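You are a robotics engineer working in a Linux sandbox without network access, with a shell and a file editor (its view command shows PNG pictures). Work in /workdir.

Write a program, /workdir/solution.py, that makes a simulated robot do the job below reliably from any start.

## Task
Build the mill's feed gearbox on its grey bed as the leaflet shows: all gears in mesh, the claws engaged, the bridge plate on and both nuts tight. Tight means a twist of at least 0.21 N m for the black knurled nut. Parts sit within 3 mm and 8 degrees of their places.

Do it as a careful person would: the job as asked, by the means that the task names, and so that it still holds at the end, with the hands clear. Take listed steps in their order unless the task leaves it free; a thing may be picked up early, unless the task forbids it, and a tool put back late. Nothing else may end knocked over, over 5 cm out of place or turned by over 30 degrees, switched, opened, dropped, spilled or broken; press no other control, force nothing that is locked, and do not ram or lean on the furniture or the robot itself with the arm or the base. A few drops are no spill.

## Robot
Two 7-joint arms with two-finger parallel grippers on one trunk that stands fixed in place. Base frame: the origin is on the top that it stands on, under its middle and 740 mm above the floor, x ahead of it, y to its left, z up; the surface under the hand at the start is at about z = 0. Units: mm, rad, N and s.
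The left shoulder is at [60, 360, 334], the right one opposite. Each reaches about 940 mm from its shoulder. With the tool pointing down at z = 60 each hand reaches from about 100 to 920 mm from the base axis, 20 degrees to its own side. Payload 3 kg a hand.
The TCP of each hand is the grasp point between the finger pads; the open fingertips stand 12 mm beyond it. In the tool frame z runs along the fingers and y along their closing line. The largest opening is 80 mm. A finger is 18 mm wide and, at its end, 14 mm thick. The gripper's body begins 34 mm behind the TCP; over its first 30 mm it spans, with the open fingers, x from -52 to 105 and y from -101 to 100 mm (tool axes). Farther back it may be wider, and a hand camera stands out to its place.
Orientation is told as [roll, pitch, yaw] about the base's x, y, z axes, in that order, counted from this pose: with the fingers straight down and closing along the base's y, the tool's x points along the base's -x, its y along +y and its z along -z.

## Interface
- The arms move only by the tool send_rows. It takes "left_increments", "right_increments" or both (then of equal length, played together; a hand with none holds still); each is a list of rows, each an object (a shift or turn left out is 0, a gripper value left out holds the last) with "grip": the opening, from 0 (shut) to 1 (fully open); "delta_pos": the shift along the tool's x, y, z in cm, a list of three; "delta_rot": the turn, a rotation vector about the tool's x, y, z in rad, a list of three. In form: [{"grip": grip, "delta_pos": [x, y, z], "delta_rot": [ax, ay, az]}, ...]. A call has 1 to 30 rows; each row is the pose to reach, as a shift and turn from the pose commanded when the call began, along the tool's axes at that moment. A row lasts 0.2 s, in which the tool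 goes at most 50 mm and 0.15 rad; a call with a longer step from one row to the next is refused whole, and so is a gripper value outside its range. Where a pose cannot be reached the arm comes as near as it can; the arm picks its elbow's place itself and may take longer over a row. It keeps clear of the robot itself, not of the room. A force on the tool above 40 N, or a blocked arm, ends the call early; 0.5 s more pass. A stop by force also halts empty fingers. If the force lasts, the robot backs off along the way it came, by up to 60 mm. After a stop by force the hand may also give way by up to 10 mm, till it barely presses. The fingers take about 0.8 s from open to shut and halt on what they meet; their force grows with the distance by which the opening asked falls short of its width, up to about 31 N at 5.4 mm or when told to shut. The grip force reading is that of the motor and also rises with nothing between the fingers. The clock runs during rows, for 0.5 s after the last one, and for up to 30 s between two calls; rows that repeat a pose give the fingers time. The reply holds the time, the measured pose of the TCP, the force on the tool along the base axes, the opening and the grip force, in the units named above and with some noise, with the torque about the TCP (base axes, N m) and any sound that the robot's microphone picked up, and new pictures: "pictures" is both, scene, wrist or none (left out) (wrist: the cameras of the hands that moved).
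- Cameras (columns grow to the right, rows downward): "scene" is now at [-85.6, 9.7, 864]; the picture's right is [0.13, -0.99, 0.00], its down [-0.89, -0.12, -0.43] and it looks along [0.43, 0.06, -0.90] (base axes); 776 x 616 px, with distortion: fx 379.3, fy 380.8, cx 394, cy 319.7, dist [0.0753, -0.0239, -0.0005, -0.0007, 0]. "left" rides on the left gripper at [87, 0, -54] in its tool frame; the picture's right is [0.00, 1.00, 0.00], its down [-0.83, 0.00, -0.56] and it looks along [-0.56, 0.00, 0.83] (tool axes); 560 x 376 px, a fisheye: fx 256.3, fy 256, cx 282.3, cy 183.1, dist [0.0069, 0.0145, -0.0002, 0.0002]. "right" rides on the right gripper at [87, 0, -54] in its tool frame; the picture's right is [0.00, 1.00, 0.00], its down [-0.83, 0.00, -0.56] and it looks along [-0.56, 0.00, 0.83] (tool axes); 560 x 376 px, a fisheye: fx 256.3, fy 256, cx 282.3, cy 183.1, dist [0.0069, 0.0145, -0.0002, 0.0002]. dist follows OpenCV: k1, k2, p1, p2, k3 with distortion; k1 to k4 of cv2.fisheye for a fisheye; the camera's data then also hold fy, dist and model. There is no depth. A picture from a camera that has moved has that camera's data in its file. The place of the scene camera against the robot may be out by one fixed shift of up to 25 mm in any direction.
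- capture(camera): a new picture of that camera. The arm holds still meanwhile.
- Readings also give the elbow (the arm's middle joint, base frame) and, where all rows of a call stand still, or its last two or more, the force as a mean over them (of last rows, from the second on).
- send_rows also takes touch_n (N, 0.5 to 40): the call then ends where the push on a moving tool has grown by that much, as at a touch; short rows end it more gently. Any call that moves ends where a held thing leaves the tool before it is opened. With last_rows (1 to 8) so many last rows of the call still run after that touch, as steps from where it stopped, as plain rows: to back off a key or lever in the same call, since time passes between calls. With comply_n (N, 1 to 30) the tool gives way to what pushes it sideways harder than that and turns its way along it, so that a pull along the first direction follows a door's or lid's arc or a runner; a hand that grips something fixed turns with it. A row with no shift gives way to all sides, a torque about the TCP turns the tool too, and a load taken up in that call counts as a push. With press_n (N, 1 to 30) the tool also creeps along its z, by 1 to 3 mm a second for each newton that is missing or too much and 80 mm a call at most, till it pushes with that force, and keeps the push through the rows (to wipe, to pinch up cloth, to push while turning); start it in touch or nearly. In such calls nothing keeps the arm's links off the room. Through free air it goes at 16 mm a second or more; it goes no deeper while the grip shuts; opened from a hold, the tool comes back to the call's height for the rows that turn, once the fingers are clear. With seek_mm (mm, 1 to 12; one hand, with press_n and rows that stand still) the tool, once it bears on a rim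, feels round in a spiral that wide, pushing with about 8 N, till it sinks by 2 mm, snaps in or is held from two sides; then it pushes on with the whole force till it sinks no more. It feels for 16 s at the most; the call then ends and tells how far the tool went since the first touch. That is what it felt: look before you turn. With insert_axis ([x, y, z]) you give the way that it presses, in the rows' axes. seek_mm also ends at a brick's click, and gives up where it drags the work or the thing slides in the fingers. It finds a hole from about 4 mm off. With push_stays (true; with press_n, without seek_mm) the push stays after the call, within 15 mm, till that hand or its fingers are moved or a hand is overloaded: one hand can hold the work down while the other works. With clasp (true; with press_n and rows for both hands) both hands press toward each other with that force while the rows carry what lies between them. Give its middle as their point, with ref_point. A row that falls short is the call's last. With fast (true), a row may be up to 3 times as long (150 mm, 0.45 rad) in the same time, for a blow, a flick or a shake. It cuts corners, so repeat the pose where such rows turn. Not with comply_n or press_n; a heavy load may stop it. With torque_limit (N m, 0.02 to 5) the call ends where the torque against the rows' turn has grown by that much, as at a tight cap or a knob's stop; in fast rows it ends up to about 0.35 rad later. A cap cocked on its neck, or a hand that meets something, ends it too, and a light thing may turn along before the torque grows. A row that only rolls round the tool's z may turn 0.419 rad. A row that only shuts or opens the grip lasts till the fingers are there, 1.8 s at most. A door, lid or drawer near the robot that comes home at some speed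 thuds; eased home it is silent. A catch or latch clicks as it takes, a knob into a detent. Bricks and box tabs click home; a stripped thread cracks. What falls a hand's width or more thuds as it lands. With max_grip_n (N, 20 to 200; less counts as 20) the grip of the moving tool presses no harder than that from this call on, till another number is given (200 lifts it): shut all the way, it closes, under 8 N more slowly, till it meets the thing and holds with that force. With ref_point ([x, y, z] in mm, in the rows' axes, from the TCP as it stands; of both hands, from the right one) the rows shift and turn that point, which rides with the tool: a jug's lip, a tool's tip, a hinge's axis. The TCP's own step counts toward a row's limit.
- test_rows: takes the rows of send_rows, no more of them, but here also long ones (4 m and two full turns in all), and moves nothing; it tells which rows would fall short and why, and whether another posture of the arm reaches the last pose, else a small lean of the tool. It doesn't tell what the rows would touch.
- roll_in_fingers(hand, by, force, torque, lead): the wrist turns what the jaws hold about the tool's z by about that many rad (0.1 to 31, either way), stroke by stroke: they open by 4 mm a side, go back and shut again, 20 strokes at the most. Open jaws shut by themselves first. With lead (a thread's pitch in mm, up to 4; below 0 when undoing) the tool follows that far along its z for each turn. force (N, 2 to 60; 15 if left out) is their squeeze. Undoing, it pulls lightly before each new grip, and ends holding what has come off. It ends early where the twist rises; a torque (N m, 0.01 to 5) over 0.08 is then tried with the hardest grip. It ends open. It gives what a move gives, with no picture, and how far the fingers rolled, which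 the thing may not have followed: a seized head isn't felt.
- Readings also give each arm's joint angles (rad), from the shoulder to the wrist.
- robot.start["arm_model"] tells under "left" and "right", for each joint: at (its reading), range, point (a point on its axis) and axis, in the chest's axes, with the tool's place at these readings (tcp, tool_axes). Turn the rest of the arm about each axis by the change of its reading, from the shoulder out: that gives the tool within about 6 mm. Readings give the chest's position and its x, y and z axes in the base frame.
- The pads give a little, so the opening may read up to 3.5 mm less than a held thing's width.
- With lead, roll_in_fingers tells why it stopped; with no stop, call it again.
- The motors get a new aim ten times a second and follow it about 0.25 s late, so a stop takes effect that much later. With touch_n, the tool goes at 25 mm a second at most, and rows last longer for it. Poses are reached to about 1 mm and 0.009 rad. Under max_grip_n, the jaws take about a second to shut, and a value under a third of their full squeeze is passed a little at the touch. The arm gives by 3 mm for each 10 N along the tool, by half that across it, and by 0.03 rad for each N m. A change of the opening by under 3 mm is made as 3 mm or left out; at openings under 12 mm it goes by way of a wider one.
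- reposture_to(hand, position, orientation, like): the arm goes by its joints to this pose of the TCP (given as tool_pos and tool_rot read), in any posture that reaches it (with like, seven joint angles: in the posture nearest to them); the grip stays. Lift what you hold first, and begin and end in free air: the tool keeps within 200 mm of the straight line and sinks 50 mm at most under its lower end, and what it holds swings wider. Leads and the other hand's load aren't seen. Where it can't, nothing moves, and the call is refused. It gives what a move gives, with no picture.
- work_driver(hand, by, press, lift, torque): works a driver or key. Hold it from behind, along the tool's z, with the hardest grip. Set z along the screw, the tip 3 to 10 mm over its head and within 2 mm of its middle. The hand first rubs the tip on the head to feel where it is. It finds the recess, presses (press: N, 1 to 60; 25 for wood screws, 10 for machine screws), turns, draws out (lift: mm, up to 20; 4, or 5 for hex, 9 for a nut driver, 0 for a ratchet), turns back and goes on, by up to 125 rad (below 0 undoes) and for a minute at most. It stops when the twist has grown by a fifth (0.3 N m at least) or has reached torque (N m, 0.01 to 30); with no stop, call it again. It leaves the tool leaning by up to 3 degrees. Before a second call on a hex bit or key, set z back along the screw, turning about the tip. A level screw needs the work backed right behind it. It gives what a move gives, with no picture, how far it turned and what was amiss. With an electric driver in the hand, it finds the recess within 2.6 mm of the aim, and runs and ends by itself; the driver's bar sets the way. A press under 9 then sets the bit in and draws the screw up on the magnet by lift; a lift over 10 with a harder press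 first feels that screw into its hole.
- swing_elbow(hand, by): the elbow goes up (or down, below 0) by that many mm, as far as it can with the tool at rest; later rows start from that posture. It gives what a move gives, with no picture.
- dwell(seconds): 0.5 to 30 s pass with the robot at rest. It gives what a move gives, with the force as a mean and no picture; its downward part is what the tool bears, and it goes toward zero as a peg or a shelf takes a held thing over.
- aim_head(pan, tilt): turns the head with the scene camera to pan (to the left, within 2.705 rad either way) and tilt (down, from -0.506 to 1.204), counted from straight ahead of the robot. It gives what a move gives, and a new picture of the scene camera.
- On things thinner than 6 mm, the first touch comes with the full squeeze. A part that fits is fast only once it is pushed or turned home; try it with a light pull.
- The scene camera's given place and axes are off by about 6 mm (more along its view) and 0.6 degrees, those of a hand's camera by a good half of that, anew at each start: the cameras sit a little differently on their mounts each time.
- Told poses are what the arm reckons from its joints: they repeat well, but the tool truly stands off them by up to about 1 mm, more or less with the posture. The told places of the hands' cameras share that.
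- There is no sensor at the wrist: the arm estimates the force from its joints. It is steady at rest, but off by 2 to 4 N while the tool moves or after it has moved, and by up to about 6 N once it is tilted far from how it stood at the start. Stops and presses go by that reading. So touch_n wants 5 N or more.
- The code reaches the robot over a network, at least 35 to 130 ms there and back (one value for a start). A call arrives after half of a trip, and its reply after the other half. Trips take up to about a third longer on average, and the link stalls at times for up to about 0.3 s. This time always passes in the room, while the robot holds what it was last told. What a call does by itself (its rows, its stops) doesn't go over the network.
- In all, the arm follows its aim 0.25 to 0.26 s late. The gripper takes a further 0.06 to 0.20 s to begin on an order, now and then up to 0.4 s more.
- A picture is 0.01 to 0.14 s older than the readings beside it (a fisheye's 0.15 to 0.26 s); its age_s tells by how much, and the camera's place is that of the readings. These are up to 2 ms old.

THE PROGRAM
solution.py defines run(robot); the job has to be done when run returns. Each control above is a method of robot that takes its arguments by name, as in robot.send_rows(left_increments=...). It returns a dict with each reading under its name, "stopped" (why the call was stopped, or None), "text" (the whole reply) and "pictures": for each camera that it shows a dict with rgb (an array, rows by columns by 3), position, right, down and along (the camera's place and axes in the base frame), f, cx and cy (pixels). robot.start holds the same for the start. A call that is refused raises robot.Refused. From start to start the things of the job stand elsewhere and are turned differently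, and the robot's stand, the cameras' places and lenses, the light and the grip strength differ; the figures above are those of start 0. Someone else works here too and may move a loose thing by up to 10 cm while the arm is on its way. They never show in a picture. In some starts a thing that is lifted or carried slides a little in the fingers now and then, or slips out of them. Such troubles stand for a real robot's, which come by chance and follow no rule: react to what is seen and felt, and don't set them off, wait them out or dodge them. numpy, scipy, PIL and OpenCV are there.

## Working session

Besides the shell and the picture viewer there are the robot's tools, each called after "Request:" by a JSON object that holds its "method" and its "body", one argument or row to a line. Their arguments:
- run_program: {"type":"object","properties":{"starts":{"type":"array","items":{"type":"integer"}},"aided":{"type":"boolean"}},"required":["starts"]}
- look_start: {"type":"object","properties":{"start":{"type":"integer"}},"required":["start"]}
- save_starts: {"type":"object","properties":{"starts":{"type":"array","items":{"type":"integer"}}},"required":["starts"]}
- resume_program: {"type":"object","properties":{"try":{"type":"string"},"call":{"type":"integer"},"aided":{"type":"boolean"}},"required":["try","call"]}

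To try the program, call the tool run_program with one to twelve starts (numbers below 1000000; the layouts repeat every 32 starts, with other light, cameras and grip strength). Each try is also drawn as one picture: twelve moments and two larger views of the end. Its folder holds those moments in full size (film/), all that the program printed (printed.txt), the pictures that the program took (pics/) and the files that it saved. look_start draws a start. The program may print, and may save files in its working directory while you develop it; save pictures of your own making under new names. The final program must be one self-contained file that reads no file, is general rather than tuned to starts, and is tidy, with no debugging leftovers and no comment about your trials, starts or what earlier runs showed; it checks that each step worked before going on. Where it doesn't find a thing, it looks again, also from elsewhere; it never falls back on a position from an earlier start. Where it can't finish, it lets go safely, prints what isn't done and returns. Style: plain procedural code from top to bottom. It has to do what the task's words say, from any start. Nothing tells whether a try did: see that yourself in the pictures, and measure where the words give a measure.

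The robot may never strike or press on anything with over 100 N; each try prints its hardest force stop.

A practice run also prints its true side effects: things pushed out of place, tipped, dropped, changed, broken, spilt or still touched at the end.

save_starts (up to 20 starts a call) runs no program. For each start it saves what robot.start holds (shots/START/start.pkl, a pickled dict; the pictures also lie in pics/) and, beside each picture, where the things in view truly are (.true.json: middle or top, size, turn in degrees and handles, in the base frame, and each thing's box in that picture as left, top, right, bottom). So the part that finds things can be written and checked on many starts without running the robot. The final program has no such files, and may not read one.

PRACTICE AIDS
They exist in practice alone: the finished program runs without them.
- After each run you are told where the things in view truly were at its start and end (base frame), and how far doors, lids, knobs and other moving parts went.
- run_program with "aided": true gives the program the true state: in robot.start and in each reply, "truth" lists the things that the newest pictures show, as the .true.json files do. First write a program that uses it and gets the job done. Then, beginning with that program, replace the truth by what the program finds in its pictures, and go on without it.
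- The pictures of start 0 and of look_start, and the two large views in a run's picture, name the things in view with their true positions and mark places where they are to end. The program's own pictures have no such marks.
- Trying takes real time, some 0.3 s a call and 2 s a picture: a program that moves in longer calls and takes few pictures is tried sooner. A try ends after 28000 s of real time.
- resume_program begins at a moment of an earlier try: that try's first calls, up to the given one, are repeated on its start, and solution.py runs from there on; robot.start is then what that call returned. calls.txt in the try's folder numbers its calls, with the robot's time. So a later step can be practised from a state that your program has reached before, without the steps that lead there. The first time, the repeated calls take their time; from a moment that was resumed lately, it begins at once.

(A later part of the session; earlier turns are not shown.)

```bash
cd /workdir && cat src/g_steps.py | sed -n 330,620p
```

```text
    move(hand, rest=4, press_n=9, seek_mm=4, insert_axis=downward(hand))
    log('   SEEK', place_of(hand, S['held']['foot']), S['reading']['t'], S['reading']['stopped'])  #DBG
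    return place_of(hand, S['held']['foot'])


def can_turn(hand, points, place, axes):
    """Whether the hand has room and a posture with the held part at that place and these axes."""
    pos = place - axes @ S['held']['foot']
    return bool(posture(hand, pos, axes)) and gaps(points, pos, axes, S['held']['width'] + RELEASE_ROOM).min() > 0


def slide_on(hand, step):
    """Lowers the held part, feeling for its hole where it meets a rim and turning it where teeth or claws meet end on.
    Tells whether it is far enough on to be let go; one that has slid down in the fingers seems a little high."""
    kind, along, seat = step
    goal, foot, axes = on_bed(hand, along, seat), S['held']['foot'], S['aim'][hand][1]
    points, (lowest, highest, angles) = obstacles(hand, S['held']['thing']), TURNS.get(kind, (0., 0., ()))
    turns = [turn(UP, angle) @ axes for angle in angles if can_turn(hand, points, goal, turn(UP, angle) @ axes)]
    carry(hand, foot, at_height(goal, entry_height(step) + 12))
    felt_at = []
    while True:
        z = lower(hand, foot, goal, seat - 1.5)
        high, vain = z > seat + MOST_SLIDE, sum(abs(height - z) < 2 for height in felt_at)
        if turns and (lowest < z - seat < highest or high and vain):
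            carry(hand, foot, at_height(goal, z + 3))
            carry(hand, foot, at_height(goal, z + 3), turns.pop(0))
        elif high and vain < 2 and len(felt_at) < 4:
            felt_at.append(z)
            goal = feel_for_hole(hand)
            carry(hand, foot, goal + UP)
        else:
            return not high or z < entry_height(step) - 12


def free_turn(hand, step, way):
    """How far the hand can turn that way about the upright with a nut."""
    pos, axes = S['aim'][hand]
    points, angles = obstacles(hand, S['held']['thing']), []
    for angle in way * np.arange(.25, 1.51, .25):
        if not can_turn(hand, points, on_bed(hand, *step[1:]), turn(UP, angle) @ axes):
            break
        angles.append(angle)
    while angles and not can_reach(hand, *[(pos, turn(UP, angle) @ axes) for angle in angles]):
        angles.pop()
    return angles[-1] if angles else 0.


def stroke(hand, axes):
    """Turns the nut till the hand has these axes, following the thread down."""
    pos, before = S['aim'][hand]
    move(hand, pos - wrap(yaw_of(before) - yaw_of(axes)) * THREAD_PITCH / (2 * np.pi) * UP, axes)
    log('   stroke %.2f' % wrap(yaw_of(before) - yaw_of(pose(hand)[1])), pose(hand)[0], (S['reading']['stopped'] or '')[:40], S['reading'][hand + '_wrist_force'], S['reading'][hand + '_torque'], S['reading'][hand + '_grasp_force'])  #DBG


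def start_nut(hand, step, first, last):
    """Sets the held nut on its stud, turns it once and pulls lightly to feel whether the thread has caught."""
    goal, foot = on_bed(hand, step[1], STUD_TOP + 10), S['held']['foot']
    for _ in range(4):
        carry(hand, foot, goal)
        carry(hand, foot, goal, first)
        if lower(hand, foot, goal, STUD_TOP - 4, 1.) > STUD_TOP + 1:
            goal = at_height(feel_for_hole(hand), goal[2])
        stroke(hand, last)
        pos = pose(hand)[0]
        caught = not move(hand, pos + 6 * UP, step=.7, touch_n=10)
        log('   pull', caught, pose(hand)[0] - pos, S['reading'][hand + '_wrist_force'])  #DBG
        if caught:
            move(hand, pos)
            return True
    return False


def tighten(hand, sweep):
    """Turns on in small steps, and counts how often the fingers are forced apart over a corner of the knurl.
    A free nut follows them; only a tight one makes them slip, at a twist of 0.3 to 0.5 N m."""
    slips, narrowest, (pos, first) = 0, opening(hand), S['aim'][hand]
    widths = []  #DBG
    for angle in np.arange(.09, sweep, .09):
        move(hand, pos, turn(UP, -angle) @ first)
        widths.append(opening(hand))  #DBG
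        if opening(hand) > narrowest + .4:
            slips, narrowest = slips + 1, opening(hand)
        narrowest = min(narrowest, opening(hand))
    log('   tighten', slips, widths)  #DBG
    return slips


def screw_on(hand, step):
    """Runs the held nut down, stroke by stroke, and tightens it. Tells whether its thread caught."""
    _, along, seat = step
    foot = S['held']['foot']
    carry(hand, foot, on_bed(hand, along, STUD_TOP + 10))
    first, last = (turn(UP, free_turn(hand, step, way)) @ S['aim'][hand][1] for way in (1, -1))
    sweep = wrap(yaw_of(first) - yaw_of(last))
    if sweep < .7 or not start_nut(hand, step, first, last):
        return False
    place, slips = place_of(hand, foot), 0
    for turned in np.arange(sweep, 60., sweep):
        z = STUD_TOP - 1 - turned * THREAD_PITCH / (2 * np.pi)
        set_opening(hand, S['held']['width'] + RELEASE_ROOM)
        carry(hand, foot, at_height(place, max(z, seat)), first)
        move(hand, width=0., rest=4, max_grip_n=NUT_GRIP)
        if z > seat + .3:
            stroke(hand, last)
        else:
            slips += tighten(hand, sweep)
        if slips >= 4:
            log('   turned %.1f' % turned, slips)  #DBG
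            break
    move(hand, rest=1, max_grip_n=200)
    if slips < 4:
        let_go(hand)
        raise Stuck('the nut does not get tight')
    return True


def height_on_pin(hand, thing, step):
    """Looks at a step's pin from close by. Returns the height of the part's foot on it, or None if it is not there."""
    kind, along, seat = step
    middle, reach = (seat + entry_height(step)) / 2, (entry_height(step) - seat) / 2 + 2
    over = on_bed(hand, along, max(seat + height_of(kind) + 35, STUD_TOP + 30))
    if not come_over(hand, ways_to(hand, obstacles(hand, thing), over, np.zeros(3), 80., .2, ALL_YAWS)):
        return None
    move(hand, over, width=80., rest=2)
    D['tag'] = 'pin_' + kind[:5]; D['info'] = dict(thing)  #DBG
    view = look(hand)
    trial = dict(thing, place=on_bed(hand, along, middle), yaw=0., lean=0.)
    trial['place'], score = fit_edges([view], trial, [UP], reach)
    inner, outer, top = THINGS[kind]['face']
    face = sample(likeness(view, THINGS[kind]['colour']), project(view, trial['place'] + top * UP + (inner + outer) / 2 * RING))
    log('   ON PIN', kind, trial['place'], '%.2f %.2f' % (score, face.mean()), tr(over, kind))  #DBG
    return trial['place'][2] if score > .45 and face.mean() > .1 else None


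def feel_height(hand, thing, step, likely):
    """Sets the finger tips on a part, astride its pin. Returns the height of its foot, or the likely one where the hand has no room."""
    kind, along, seat = step
    goal, points = on_bed(hand, along, seat), obstacles(hand, thing)
    width = 0. if kind == 'axle' else sum(radius for radius, _ in THINGS[kind]['rims'][-2:]) + 1
    for tilt in TILTS:
        foot = foot_under_tips(kind, tilt)
        if come_over(hand, ways_to(hand, points, goal, foot, width, tilt, ALL_YAWS)):
            set_opening(hand, width)
            carry(hand, foot, at_height(goal, entry_height(step) + 4))
            z = lower(hand, foot, goal, seat - 6)
            log('   FELT', kind, 'tilt', tilt, '%.1f' % (z - seat), 'likely %.1f' % (likely - seat))  #DBG
            rise(hand)
            return z
    return likely


def note_height(hand, thing, step, z):
    """A part that is above its seat is to be taken again, and one that is not there is looked for."""
    _, along, seat = step
    if z < seat - 3.5:
        thing.update(place=on_bed(hand, along), lean=0., failed=set())
        return find_again(thing)
    loose = z > seat + 2.5
    thing.update(place=on_bed(hand, along, z if loose else seat), yaw=S['bed'][hand][2], lean=0., loose=loose)


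def settle(hand, thing, step):
    """Looks and feels whether a part that was lost over its pin has fallen home."""
    z = height_on_pin(hand, thing, step)
    if z is None:
        find_again(thing)
    else:
        note_height(hand, thing, step, STUD_TOP - 1 if thing['kind'] == 'nut' else feel_height(hand, thing, step, z))


def set_in(hand, step):
    """Takes the held part to its place, brings it home, lets go and feels it from above. Where it can't, the part is still held."""
    held, (kind, _, seat) = S['held'], step
    thing = held['thing']
    if not come_over(hand, ways_to_seat(hand, obstacles(hand, thing), step, held)):
        return S['unreached'].add((step, hand, held['later'][0]))
    if D['aided']: D['tag'] = 'held_' + step[0][:5]; D['info'] = dict(S['held']); look(hand); held_error(hand)  #DBG
    if not (screw_on if kind == 'nut' else slide_on)(hand, step):
        return rise(hand)
    z = place_of(hand, held['foot'])[2]
    let_go(hand)
    note_height(hand, thing, step, seat if kind in ('plate', 'nut') else feel_height(hand, thing, step, z))


# ---------------------------------------------------------------- the job

def loose_parts(kind):
    return [thing for thing in S['things'] if thing['kind'] == kind and thing['loose']]


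def fetch(step, parts, aside=False):
    """Makes one try at one of these parts: it goes to its seat, or to a handier place. One that has gone astray
    comes first, since it may be in the way. Tells whether the step is done."""
    astray = [thing for thing in parts if thing['lean'] or thing['place'][2] > STAND_FLOOR]
    plan = best_plan(step, astray) or best_plan(step, parts)
    if plan is None:
        if not any(drag(step, thing) for thing in parts):
            plan_afresh(step, parts)
        return False
    cost, thing, hand, grip, direct = plan
    log(step, hand, grip['name'], thing['place'], 'lean %.2f' % thing['lean'], 'cost %.1f' % cost, direct, 't', S['reading']['t'])  #DBG
    fallen = thing['lean'] > 0
    try:
        if not pick(thing, hand, grip) and is_on_pin(thing):
            settle(hand, thing, step)
        if S['held'] and direct and not aside:
            set_in(hand, step)
        if S['held']:
            put_down(hand)
            if fallen:
                find_again(thing)
    except Dropped:
        place, S['held'] = place_of(hand, S['held']['foot']), None
        log('DROPPED', thing['kind'], place, S['reading']['t'], S['reading']['stopped'])  #DBG
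        thing.update(place=at_height(place, 0.), lean=0., failed=set())
        set_opening(hand, grip['width'] + RELEASE_ROOM)
        rise(hand)
        if apart(place, on_bed(hand, step[1])) < 25 and thing['kind'] != 'plate':
            settle(hand, thing, step)
        else:
            find_again(thing)
    return not thing['loose']


def plan_afresh(step, parts):
    """Forgets the ways that failed with these parts, to try them once more."""
    if not any(thing['failed'] for thing in parts):
        raise Stuck('no way to take the ' + step[0])
    for thing in parts:
        thing['failed'] = set()
    S['unreached'].clear()


def make_room():
    """Moves those parts to an open place that the growing gearbox would keep the hand from."""
    last_steps = {step[0]: number for number, step in enumerate(STEPS) if step[0] != 'axle'}
    for kind, number in last_steps.items():
        for thing in loose_parts(kind):
            for _ in range(20):
                later = best_plan(STEPS[number], [thing], STEPS[:number])
                if not later or later[0] > 1.5 * DETOUR_COST: log('later', kind, thing['place'], later and later[0])  #DBG
                if later and later[0] < 1.5 * DETOUR_COST:
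                    break
                if best_plan(STEPS[number], [thing]):
                    fetch(STEPS[number], [thing], aside=True)
                elif not drag(STEPS[number], thing):
                    break


def clear_hands():
    hand = S['working']
    if S['held']:
        try:
            put_down(hand)
        except (Stuck, Dropped):
            if S['held']:
                lower(hand, np.zeros(3), pose(hand)[0], 14.)
                let_go(hand)
    if hand:
        withdraw(hand)
        rise(hand, 280.)


def begin(robot):
    S.clear()
    S.update(robot=robot, reading=robot.start, model=robot.start['arm_model'], chest=np.array(robot.start['chest position']),
             mount={hand: MOUNT for hand in HANDS}, mat={}, bed={}, views=[], things=[], working=None,
             hands=[], clutter=np.zeros((0, 3)), held=None, unreached=set())
    S['aim'] = {hand: pose(hand) for hand in HANDS}


def run(robot):
    begin(robot)
    D['aided'] = 'truth' in robot.start and D['held']  #DBG
    to_do = list(STEPS)
    try:
        survey()
        take_stock()
        map_clutter()
        save('survey')  #DBG
        while to_do:
            if len(STEPS) - len(to_do) in (0, len(AXLE_PLACES)):
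                make_room()
            if not any(fetch(to_do[0], loose_parts(to_do[0][0])) for _ in range(40)):
                raise Stuck('the %s could not be set in' % to_do[0][0])
            to_do.pop(0)
            save('step%d' % (len(STEPS) - len(to_do)))  #DBG
        print('The gearbox is built.')
    except (Stuck, robot.Refused) as trouble:
        print('Stopped: %s. Not done: %s.' % (trouble, ', '.join(kind for kind, _, _ in to_do)))
    clear_hands()
```

```bash
cd /workdir && cat src/f_plan.py src/y_dbg.py build.py tmp/g.sh
```

```text
# ---------------------------------------------------------------- keeping clear

def robot_body(hand, margin):
    """Points on the mast, the arms' bases and the other arm's shoulder."""
    mast = at_height(S['chest'], 0.)
    pieces = [(mast, 55., 0., 15.), (mast, 37., 15., 140.), (mast - (35., 0., 0.), 37., 140., 450.),
              (shoulder(OTHER[hand]), 100., 240., 420.)]
    pieces += [(shoulder(arm), *piece) for arm in HANDS for piece in ((88., 0., 140.), (62., 140., 240.))]
    return np.vstack([at_height(centre, 0.) + column(radius + margin, *ends) for centre, radius, *ends in pieces])


def obstacles(hand, skip, steps=()):
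    """Points on all that stands about, but for one thing, and on the parts of these steps as they will sit."""
    seated = [dict(kind=kind, place=on_bed(hand, along, seat), yaw=S['bed'][hand][2], lean=0.) for kind, along, seat in steps]
    return np.vstack([S['clutter'], robot_body(hand, 18. if steps else 0.)] + [cloud(thing) for thing in others_than(skip) + seated])


def gaps(points, pos, axes, width, reach=19.):
    """How far each piece of the hand is from the nearest of these points, as far as they are within reach of the hand."""
    inner = min(width, 80.) / 2
    pieces = np.array([
        [(-9, inner, -10), (9, inner + 14, 12)],        # finger tips
        [(-11, inner, -34), (11, inner + 28, -10)],     # finger roots
        [(-20, 0, -100), (31, 102, -34)],               # body
        [(-31, 0, -100), (31, 50, -52)],                # palm
        [(-53, 0, -100), (-20, 18, -42)],               # plug
        [(31, 0, -100), (106, 18, -42)],                # camera
    ], np.float32)
    local = np.float32((points - pos) @ axes)
    local = local[(np.abs(local + (0, 0, 120)) < np.add((106, 106, 132), reach)).all(1), None]
    local[..., 1] = np.abs(local[..., 1])
    x, y, z = local.transpose(2, 0, 1)
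    wrist = np.maximum(np.hypot(x, y) - np.clip(-z / 2 - 3, 47, 64), z + 100)
    return np.hstack([np.maximum(pieces[:, 0] - local, local - pieces[:, 1]).max(2), wrist]).min(0, initial=99.)


def sees_past_mast(place, pos, axes):
    """Whether the bracket on the mast leaves the hand's camera a free line to that place."""
    line = np.linspace(place, pos + axes @ MOUNT[0], 12)[3:] - S['chest']
    return not (np.abs(line[:, :2]) < BRACKET).all(1).any()


def above(pos, axes, z, slant):
    """The point at that height on the line that rises from a pose, with that slant toward the camera's side."""
    return pos + (z - pos[2]) * (UP + slant * heading(yaw_of(axes)))


def ways_to(hand, points, place, foot, width, tilt, yaws, slant=0.):
    """The poses, as (cost, position, axes), in which the hand can come down among these points till a foot
    (given in the tool's axes) is at that place; the roomiest and easiest first. Where there are few, finer turns are tried."""
    points = points[np.linalg.norm(points[:, :2] - place[:2], axis=1) < 330]
    ways, finer = [], []
    for yaw in yaws:
        axes = tool_axes(yaw, tilt)
        pos = place - axes @ foot
        over = above(pos, axes, APPROACH_HEIGHT, slant)
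        low = sees_past_mast(place, pos, axes) and posture(hand, pos, axes)
        high = low and posture(hand, over, axes)
        if high:
            room = np.minimum(gaps(points, pos, axes, width), gaps(points, over, axes, 80.))
            for z in pos[2] + np.array([15., 35., 60.] if slant else []):
                room = np.minimum(room, gaps(points, above(pos, axes, z, slant), axes, width))
            if room.min() > 0:
                ways.append((10 * np.exp(-room / 4).sum() + max(low[1], high[1]) + 4 * abs(tilt), pos, axes))
            if room.min() > -6 and yaws is ALL_YAWS:
                finer += [yaw + change for change in (-.1, -.05, .05, .1)]
    if finer and len(ways) < 6:
        ways += ways_to(hand, points, place, foot, width, tilt, finer, slant)
    return sorted(ways, key=lambda way: way[0])


# ---------------------------------------------------------------- getting about

def in_the_open(hand, pos, axes):
    """The pose above and ahead of this one that is far enough from the robot's body for a move by the joints."""
    x = pos[0]
    for centre, radius in ((shoulder(OTHER[hand]), 295.), (S['chest'], 240.), (shoulder(hand), 310.)):
        if abs(pos[1] - centre[1]) < radius:
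            x = max(x, centre[0] + np.sqrt(radius ** 2 - (pos[1] - centre[1]) ** 2))
    spot = np.array([x, pos[1], max(pos[2], TRAVEL_HEIGHT)])
    return spot, turn(UP, bearing(spot - shoulder(hand)) - bearing(pos - shoulder(hand))) @ axes


def way_is_clear(hand, joints):
    """Whether the hand and its load pass all tall things when the arm goes evenly to these joint angles.
    What is not part of the kit gets a wider berth."""
    held = S['held'] if S['held'] and S['held']['hand'] == hand else dict(thing=None, points=np.zeros((1, 3)))
    path = [tool_pose(hand, between) for between in np.linspace(S['reading'][hand + '_joint angles'], joints, 25)]
    kit = np.vstack([np.zeros((1, 3))] + [cloud(thing) for thing in others_than(held['thing'])])
    for points, berth in ((kit, 13.), (S['clutter'], 45.)):
        points = points[points[:, 2] > 40]
        tree = KDTree(points)
        room = [min(gaps(points, pos, axes, 80., berth).min(), tree.query(pos + held['points'] @ axes.T, distance_upper_bound=berth)[0].min(), berth)
                for pos, axes in path]
        if min(room) < min(room[0], room[-1]) - 1 - berth / 15:
            log('   way not clear', path[0][0], path[-1][0], np.array(room).round())  #DBG
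            return False
    return True


def withdraw(hand):
    rise(hand)
    pos, axes = S['aim'][hand]
    spot, spot_axes = in_the_open(hand, pos, axes)
    if np.linalg.norm(spot - pos) > 1:
        move(hand, spot, spot_axes)


def swing(hand, pos, axes):
    """Takes a hand from wherever it is to a pose in the open. Where it needs room it goes by way of high points
    near the shoulder, if need be in its easiest attitude, and then by way of higher ones."""
    withdraw(hand)
    start, start_axes = S['aim'][hand]
    for z in (280., 400.):
        for point, kept_axes in ((start, start_axes), (start, None), (pos, None), (pos, axes)):
            if jump(hand, pos, axes):
                return True
            spot, easy_axes = around_shoulder(hand, SIDE[hand] * bearing(point - shoulder(hand)), 420., z)
            if not jump(hand, in_the_open(hand, spot, easy_axes)[0], easy_axes if kept_axes is None else kept_axes):
                rise(hand, z)
    return jump(hand, pos, axes)


def make_way_for(hand):
    if S['working'] != hand:
        roomy = hand == 'right' or (S['bed'] and S['bed'][hand][1] < 150)
        swing(OTHER[hand], *around_shoulder(OTHER[hand], -1.4 if roomy else -.4, 500., 380.))
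        S['working'] = hand


def travel(hand, pos, axes, *beyond):
    """Brings a hand to a pose over the bench from which it can go straight on to the poses beyond,
    with the other arm out of the way. Tells whether it got there."""
    spot, spot_axes = in_the_open(hand, pos, axes)
    if posture(hand, spot, spot_axes) is None:
        return False
    make_way_for(hand)
    if not swing(hand, spot, spot_axes):
        return False
    if np.allclose(spot, pos) and not beyond:
        return True
    return can_reach(hand, (pos, axes), *beyond) and move(hand, pos, axes)


def come_over(hand, ways, slant=0.):
    """Brings the hand over its goal in the first of these ways that the robot can go down in. Tells whether it did."""
    tried = []
    for _, pos, axes in ways:
        make_way_for(hand)
        if len(tried) < 4 and all(abs(wrap(yaw_of(axes) - yaw)) > .12 for yaw in tried) and has_posture(hand, pos, axes):
            tried.append(yaw_of(axes))
            if travel(hand, above(pos, axes, APPROACH_HEIGHT, slant), axes, (pos, axes)):
                return True
    return False


np.set_printoptions(precision=2, suppress=True, linewidth=200)
D = dict(n=0, tag='v', truth={}, log=None, held=False, aided=False)
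def log(*a):
    if D['log'] is None: D['log'] = open('log.txt', 'w')
    print(*a, file=D['log'], flush=True)
def keep(hand, picture):
    r = S['reading']
    for t in r.get('truth') or []:
        D['truth'][(t['name'], *t['centre'][:2])] = t
    pickle.dump(dict(pic=picture, truth=r.get('truth'), pose=pose(hand), hand=hand, mount=S['mount'][hand], bed=S['bed'].get(hand), info=D.get('info'),
                     things=S['things'], mat=S['mat'].get(hand),
                     r={k: v for k, v in r.items() if k not in ('pictures', 'truth')}), open(f"v{D['n']:03d}_{D['tag']}.pkl", 'wb'))
    D['n'] += 1


NM={'flanged bush':'bush','short spacer':'spacer','blue pillar':'pillar','black knurled nut':'nut','bridge plate':'plate','steel axle':'axle','axle stand':'stand'}
def terr(thing, T=None):
    T = T or D['truth'].values()
    return min([apart(middle_of(thing), t['centre']) for t in T if NM.get(t['name'], t['name']) == thing['kind']] or [-1])
def save(name):
    log('SAVE', name, 't', S['reading']['t'])
    pickle.dump({k: v for k, v in S.items() if k not in ('robot', 'views', 'reading')}, open(name + '.state', 'wb'))
def restore(robot, path):
    S.update(pickle.load(open('/workdir/runs/' + path + '.state', 'rb')), robot=robot, reading=robot.start, views=[])


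def tr(goal, kind):
    return [(t['centre'],t['foot_top_z'],t['tilt'],t['yaw']) for t in S['reading'].get('truth') or [] if apart(t['centre'],goal)<12 and NM.get(t['name'],t['name'])==kind]
def held_error(hand):
    kind=S['held']['thing']['kind']; pos,axes=pose(hand)
    T=[t for t in S['reading'].get('truth') or [] if NM.get(t['name'],t['name'])==kind and np.linalg.norm(t['centre']-pos)<90]
    if T:
        e=turn(UP,yaw_of(axes)).T@(T[0]['centre']-place_of(hand,S['held']['foot'])-UP*height_of(kind)/2)
        log('   SLID' if np.abs(e).max()>1.8 or T[0]['tilt']>1.5 and kind!='steel gear' else '   held',kind,e,'tilt',T[0]['tilt'],'width %.1f'%(opening(hand)-S['held']['width']))


def lost_truth(thing):
    known = [o for o in others_than(thing) if o['kind'] == thing['kind']]
    return [(t['centre'], t['tilt']) for t in S['reading'].get('truth') or [] if NM.get(t['name'], t['name']) == thing['kind'] and all(apart(t['centre'], middle_of(o)) > 8 for o in known)]


import sys,glob,re
mode=sys.argv[1]
s=''.join(open(f).read() for f in sorted(glob.glob('/workdir/src/[a-h]_*.py')))
if mode=='final':
    s=''.join(l for l in s.splitlines(True) if '#DBG' not in l).rstrip()+'\n'
else:
    s=s.rstrip()+'\n\n\n'+open('/workdir/src/y_dbg.py').read()
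    if mode!='dbg': s+=open(f'/workdir/src/z_{mode}.py').read()
open('/workdir/solution.py','w').write(s)
compile(s,'solution.py','exec'); print(len(s.splitlines()),'lines')
import dis,builtins,types
ns={}; code=compile(s,'solution.py','exec'); exec(code,ns)
used=set()
def walk(c):
    for i in dis.get_instructions(c):
        if i.opname in('LOAD_GLOBAL','LOAD_NAME'):
            used.add(i.argval)
            if i.argval not in ns and not hasattr(builtins,i.argval): print('UNDEFINED',i.argval,'in',c.co_name)
    for k in c.co_consts:
        if isinstance(k,types.CodeType): walk(k)
walk(code)
if mode=='final': print('unused:',[n for n in ns if n not in used and not n.startswith('__') and n!='run'])
for d in "$@"; do echo == $d; grep -E "LET FALL|DROPPED|CANDIDATE|FAILED|MOVED|put down|refused|ON PIN|turned|STOP|DRAG|dragged|SOUND|SLID|PLATE|lean [1-9].* cost" $d/log.txt | grep -v "it sank and bears" | sed 's/; the commanded pose.*//; s/stopped in row [0-9]* ([a-z]* hand)://; s/1\.5707963267948966/1.57/; s/3\.141592653589793/3.14/; s/  */ /g' | cut -c1-170 | head -${N:-40}; done
```

Request:
{"method": "resume_program", "body": {
  "try": "049_start122",
  "call": 222,
  "aided": true
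}}

```text
start 122: the program ran to its end; ended at 491 s after 39 calls; force stops 0; side effects: none; picture: runs/057_start122/film.png
truly, at the start (base frame, mm): steel axle middle [247.0, 435.0, 44.0], turned -103.0 degrees; steel axle middle [238.0, 396.0, 44.0], turned -103.0 degrees; flanged bush middle [414.0, 269.0, 24.0], turned 75.0 degrees; steel axle middle [230.0, 357.0, 44.0], turned -103.0 degrees; flanged bush middle [343.0, 268.0, 24.0], turned -98.0 degrees; steel gear middle [281.0, -60.0, 12.0], turned -173.0 degrees; brass gear middle [289.0, -154.0, 12.0], turned 27.0 degrees; short spacer middle [476.0, 88.0, 12.0], turned -48.0 degrees; cream gear middle [391.0, -124.0, 9.0], turned -119.0 degrees; blue pillar middle [456.0, 396.0, 24.0], turned 180.0 degrees; blue pillar middle [459.0, 328.0, 24.0], turned 29.0 degrees; bridge plate middle [387.0, 62.0, 5.0], turned -102.0 degrees; black knurled nut middle [165.0, 313.0, 9.0], turned -98.0 degrees; gearbox leaflet middle [631.0, 150.0, 133.0], turned -90.0 degrees; axle stand middle [238.0, 396.0, 10.0], turned -103.0 degrees
truly, at the end (base frame, mm): steel axle middle [267.0, 210.0, 43.0], turned 152.0 degrees; flanged bush middle [109.0, 144.0, 24.0], turned 128.0 degrees; steel axle middle [267.0, 158.0, 43.0], turned 153.0 degrees; flanged bush middle [414.0, 269.0, 24.0], turned 75.0 degrees; steel axle middle [267.0, 105.0, 43.0], turned -57.0 degrees; flanged bush middle [343.0, 268.0, 24.0], turned -98.0 degrees; black gear middle [140.0, -191.0, 21.0], turned -140.0 degrees; steel gear middle [281.0, -60.0, 12.0], turned -173.0 degrees; brass gear middle [289.0, -154.0, 12.0], turned 27.0 degrees; blue pillar middle [456.0, 396.0, 24.0], turned 180.0 degrees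; blue pillar middle [459.0, 328.0, 24.0], turned 29.0 degrees; bridge plate middle [387.0, 62.0, 5.0], turned -102.0 degrees; black knurled nut middle [165.0, 313.0, 9.0], turned -98.0 degrees; black knurled nut middle [178.0, 8.0, 9.0], turned 9.0 degrees; axle stand middle [238.0, 396.0, 10.0], turned -102.0 degrees; gearbox leaflet middle [627.0, 306.0, 133.0], turned -84.0 degrees
```

```bash
cd /workdir && cat runs/057_start122/log.txt | cut -c1-220; cat runs/057_start122/calls.txt | tail -45 | cut -c1-150
```

```text
later nut [166.   312.83   0.  ] None
('nut', -115.0, 78.0) right (-0.35, 0.0, 0.0, 79.0, -1, 0.0, -22.0) [166.   312.83   0.  ] lean 0.00 cost 39.4 True t 299.3
   no posture right [176.45 292.25  15.86] -2.98
   no posture right [177.47 292.8   15.86] -2.93
   no posture right [175.16 291.64  15.86] -3.04
   no posture right [174.09 291.21  15.86] -3.09
   no posture right [178.46 293.4   15.86] -2.88
   no posture right [179.41 294.04  15.86] -2.83
later nut [166.   312.83   0.  ] None
('nut', -115.0, 78.0) right (-0.35, 0.0, 0.0, 79.0, 7, 0.0, -22.0) [166.   312.83   0.  ] lean 0.00 cost 61.1 True t 299.3
   no posture right [166.   290.83  19.36] -3.14
   no posture right [167.1  290.86  19.36] -3.09
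   no posture right [169.54 291.12  19.36] -2.98
   no posture right [168.2  290.94  19.36] -3.04
later nut [166.   312.83   0.  ] None
('nut', -115.0, 78.0) right (-0.45, 0.0, 0.0, 43.0, 1, np.float64(-0.45), 0.0) [166.   312.83   0.  ] lean 0.00 cost 85.7 False t 299.3
   no posture right [172.99 312.48  16.22] -3.19
   no posture right [172.91 313.96  16.22] -2.98
   no posture right [173.   312.83  16.22] -3.14
   no posture right [172.97 313.53  16.22] -3.04
   no posture right [172.99 313.18  16.22] -3.09
   no posture right [172.84 314.31  16.22] -2.93
later nut [166.   312.83   0.  ] None
('nut', -115.0, 78.0) right (-0.45, 0.0, 0.0, 43.0, 9, np.float64(-0.45), 0.0) [166.   312.83   0.  ] lean 0.00 cost 101.6 False t 299.3
   no posture right [166.   312.83  19.72] -3.09
   no posture right [166.   312.83  19.72] -3.04
   no posture right [166.   312.83  19.72] -2.98
   no posture right [166.   312.83  19.72] -2.93
later nut [166.   312.83   0.  ] None
('nut', -115.0, 78.0) right (-0.45, 0.0, 0.0, 79.0, 9, 0.0, -22.0) [166.   312.83   0.  ] lean 0.00 cost 121.0 False t 299.3
   no posture right [168.2  290.94  19.72] -3.04
   no posture right [169.54 291.12  19.72] -2.98
   no posture right [170.62 291.33  19.72] -2.93
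later nut [166.   312.83   0.  ] None
('nut', -115.0, 78.0) right (-0.45, 0.0, 0.0, 79.0, 1, 0.0, -22.0) [166.   312.83   0.  ] lean 0.00 cost 136.3 False t 299.3
   test_rows right [176.45 292.25  16.22] row 2 (row 2: the arm would meet the robot's body; short by 73.0 mm and 0.0 rad; no clear posture reaches the 
   no posture right [179.41 294.04  16.22] -2.83
later nut [166.   312.83   0.  ] None
('nut', -115.0, 78.0) right (-0.45, 0.0, 0.0, 79.0, 9, np.float64(-0.45), -22.0) [166.   312.83   0.  ] lean 0.00 cost 153.9 False t 399.3
   no posture right [168.2  290.94  19.72] -3.04
   no posture right [169.54 291.12  19.72] -2.98
   no posture right [170.62 291.33  19.72] -2.93
later nut [166.   312.83   0.  ] None
('nut', -115.0, 78.0) right (-0.45, 0.0, 0.0, 79.0, 1, np.float64(-0.45), -22.0) [166.   312.83   0.  ] lean 0.00 cost 171.2 False t 399.3
   no posture right [176.45 292.25  16.22] -2.98
   no posture right [179.41 294.04  16.22] -2.83
later nut [166.   312.83   0.  ] None
('nut', -115.0, 78.0) right (-0.55, 0.0, 0.0, 79.0, 13, np.float64(-0.45), 22.0) [166.   312.83   0.  ] lean 0.00 cost 186.2 False t 399.3
   no posture right [168.2  334.72  24.6 ] -3.24
later nut [166.   312.83   0.  ] None
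('nut', -115.0, 78.0) right (-0.55, 0.0, 0.0, 79.0, 13, 0.0, -22.0) [166.   312.83   0.  ] lean 0.00 cost 204.4 False t 399.3
   no posture right [172.75 291.9   24.6 ] -2.83
later nut [166.   312.83   0.  ] None
('nut', -115.0, 78.0) right (-0.45, 0.0, 0.0, 79.0, 1, np.float64(-0.45), 22.0) [166.   312.83   0.  ] lean 0.00 cost 219.5 False t 399.3
   no posture right [176.45 333.42  16.22] -3.30
   no posture right [177.47 332.87  16.22] -3.35
   no posture right [175.16 334.03  16.22] -3.24
later nut [166.   312.83   0.  ] None
('nut', -115.0, 78.0) right (-0.55, 0.0, 0.0, 79.0, 13, np.float64(-0.45), -22.0) [166.   312.83   0.  ] lean 0.00 cost 240.1 False t 399.3
   no posture right [172.75 291.9   24.6 ] -2.83
later nut [166.   312.83   0.  ] None
[('nut', array([178.  ,   8.83,   0.  ])), ('nut', array([166.  , 312.83,   0.  ]))]
217 289.2 s test_rows
218 290.1 s send_rows
219 291.2 s send_rows
220 294.8 s send_rows
221 297.0 s send_rows
222 299.3 s send_rows
223 319.1 s test_rows
224 319.3 s test_rows
225 319.4 s test_rows
226 319.5 s test_rows
227 319.6 s test_rows
228 319.7 s test_rows
229 334.7 s test_rows
230 335.0 s test_rows
231 335.1 s test_rows
232 335.2 s test_rows
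233 349.8 s test_rows
234 349.9 s test_rows
235 350.0 s test_rows
236 350.3 s test_rows
237 350.4 s test_rows
238 350.5 s test_rows
239 366.1 s test_rows
240 366.2 s test_rows
241 366.3 s test_rows
242 366.4 s test_rows
243 380.9 s test_rows
244 381.1 s test_rows
245 381.1 s test_rows
246 396.1 s test_rows
247 396.9 s send_rows
248 399.3 s reposture_to
249 399.4 s test_rows
250 399.5 s test_rows
251 413.9 s test_rows
252 414.0 s test_rows
253 414.1 s test_rows
254 430.0 s test_rows
255 430.1 s test_rows
256 446.1 s test_rows
257 459.9 s test_rows
258 475.3 s test_rows
259 475.5 s test_rows
260 475.6 s test_rows
261 491.4 s test_rows
```

View /workdir/runs/057_start122/film.png

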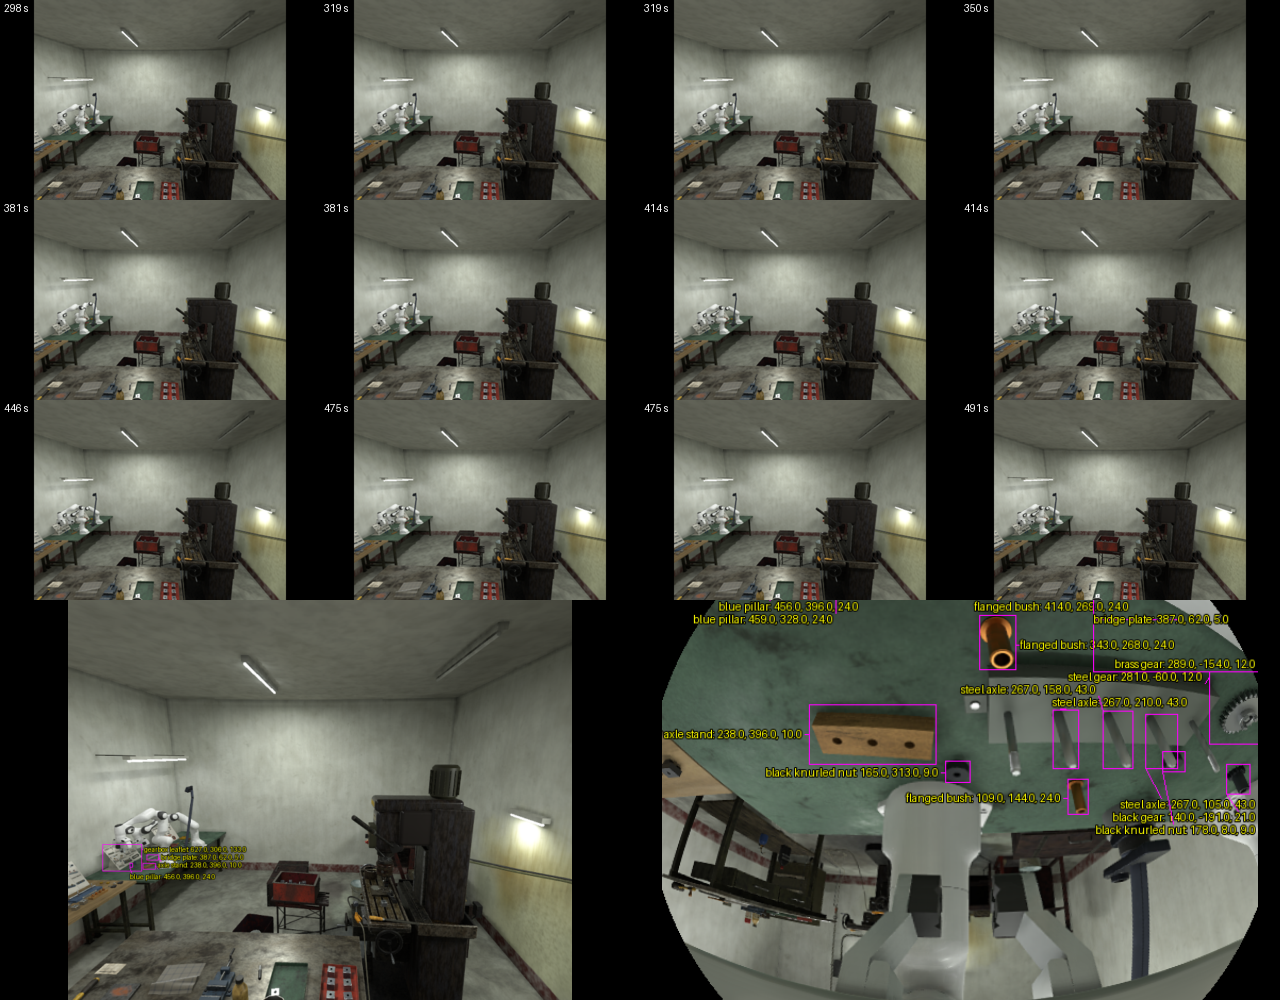

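```bash
cd /workdir && python3 build.py dbg && cp -r src tmp/src_058
```

```text
1921 lines
```

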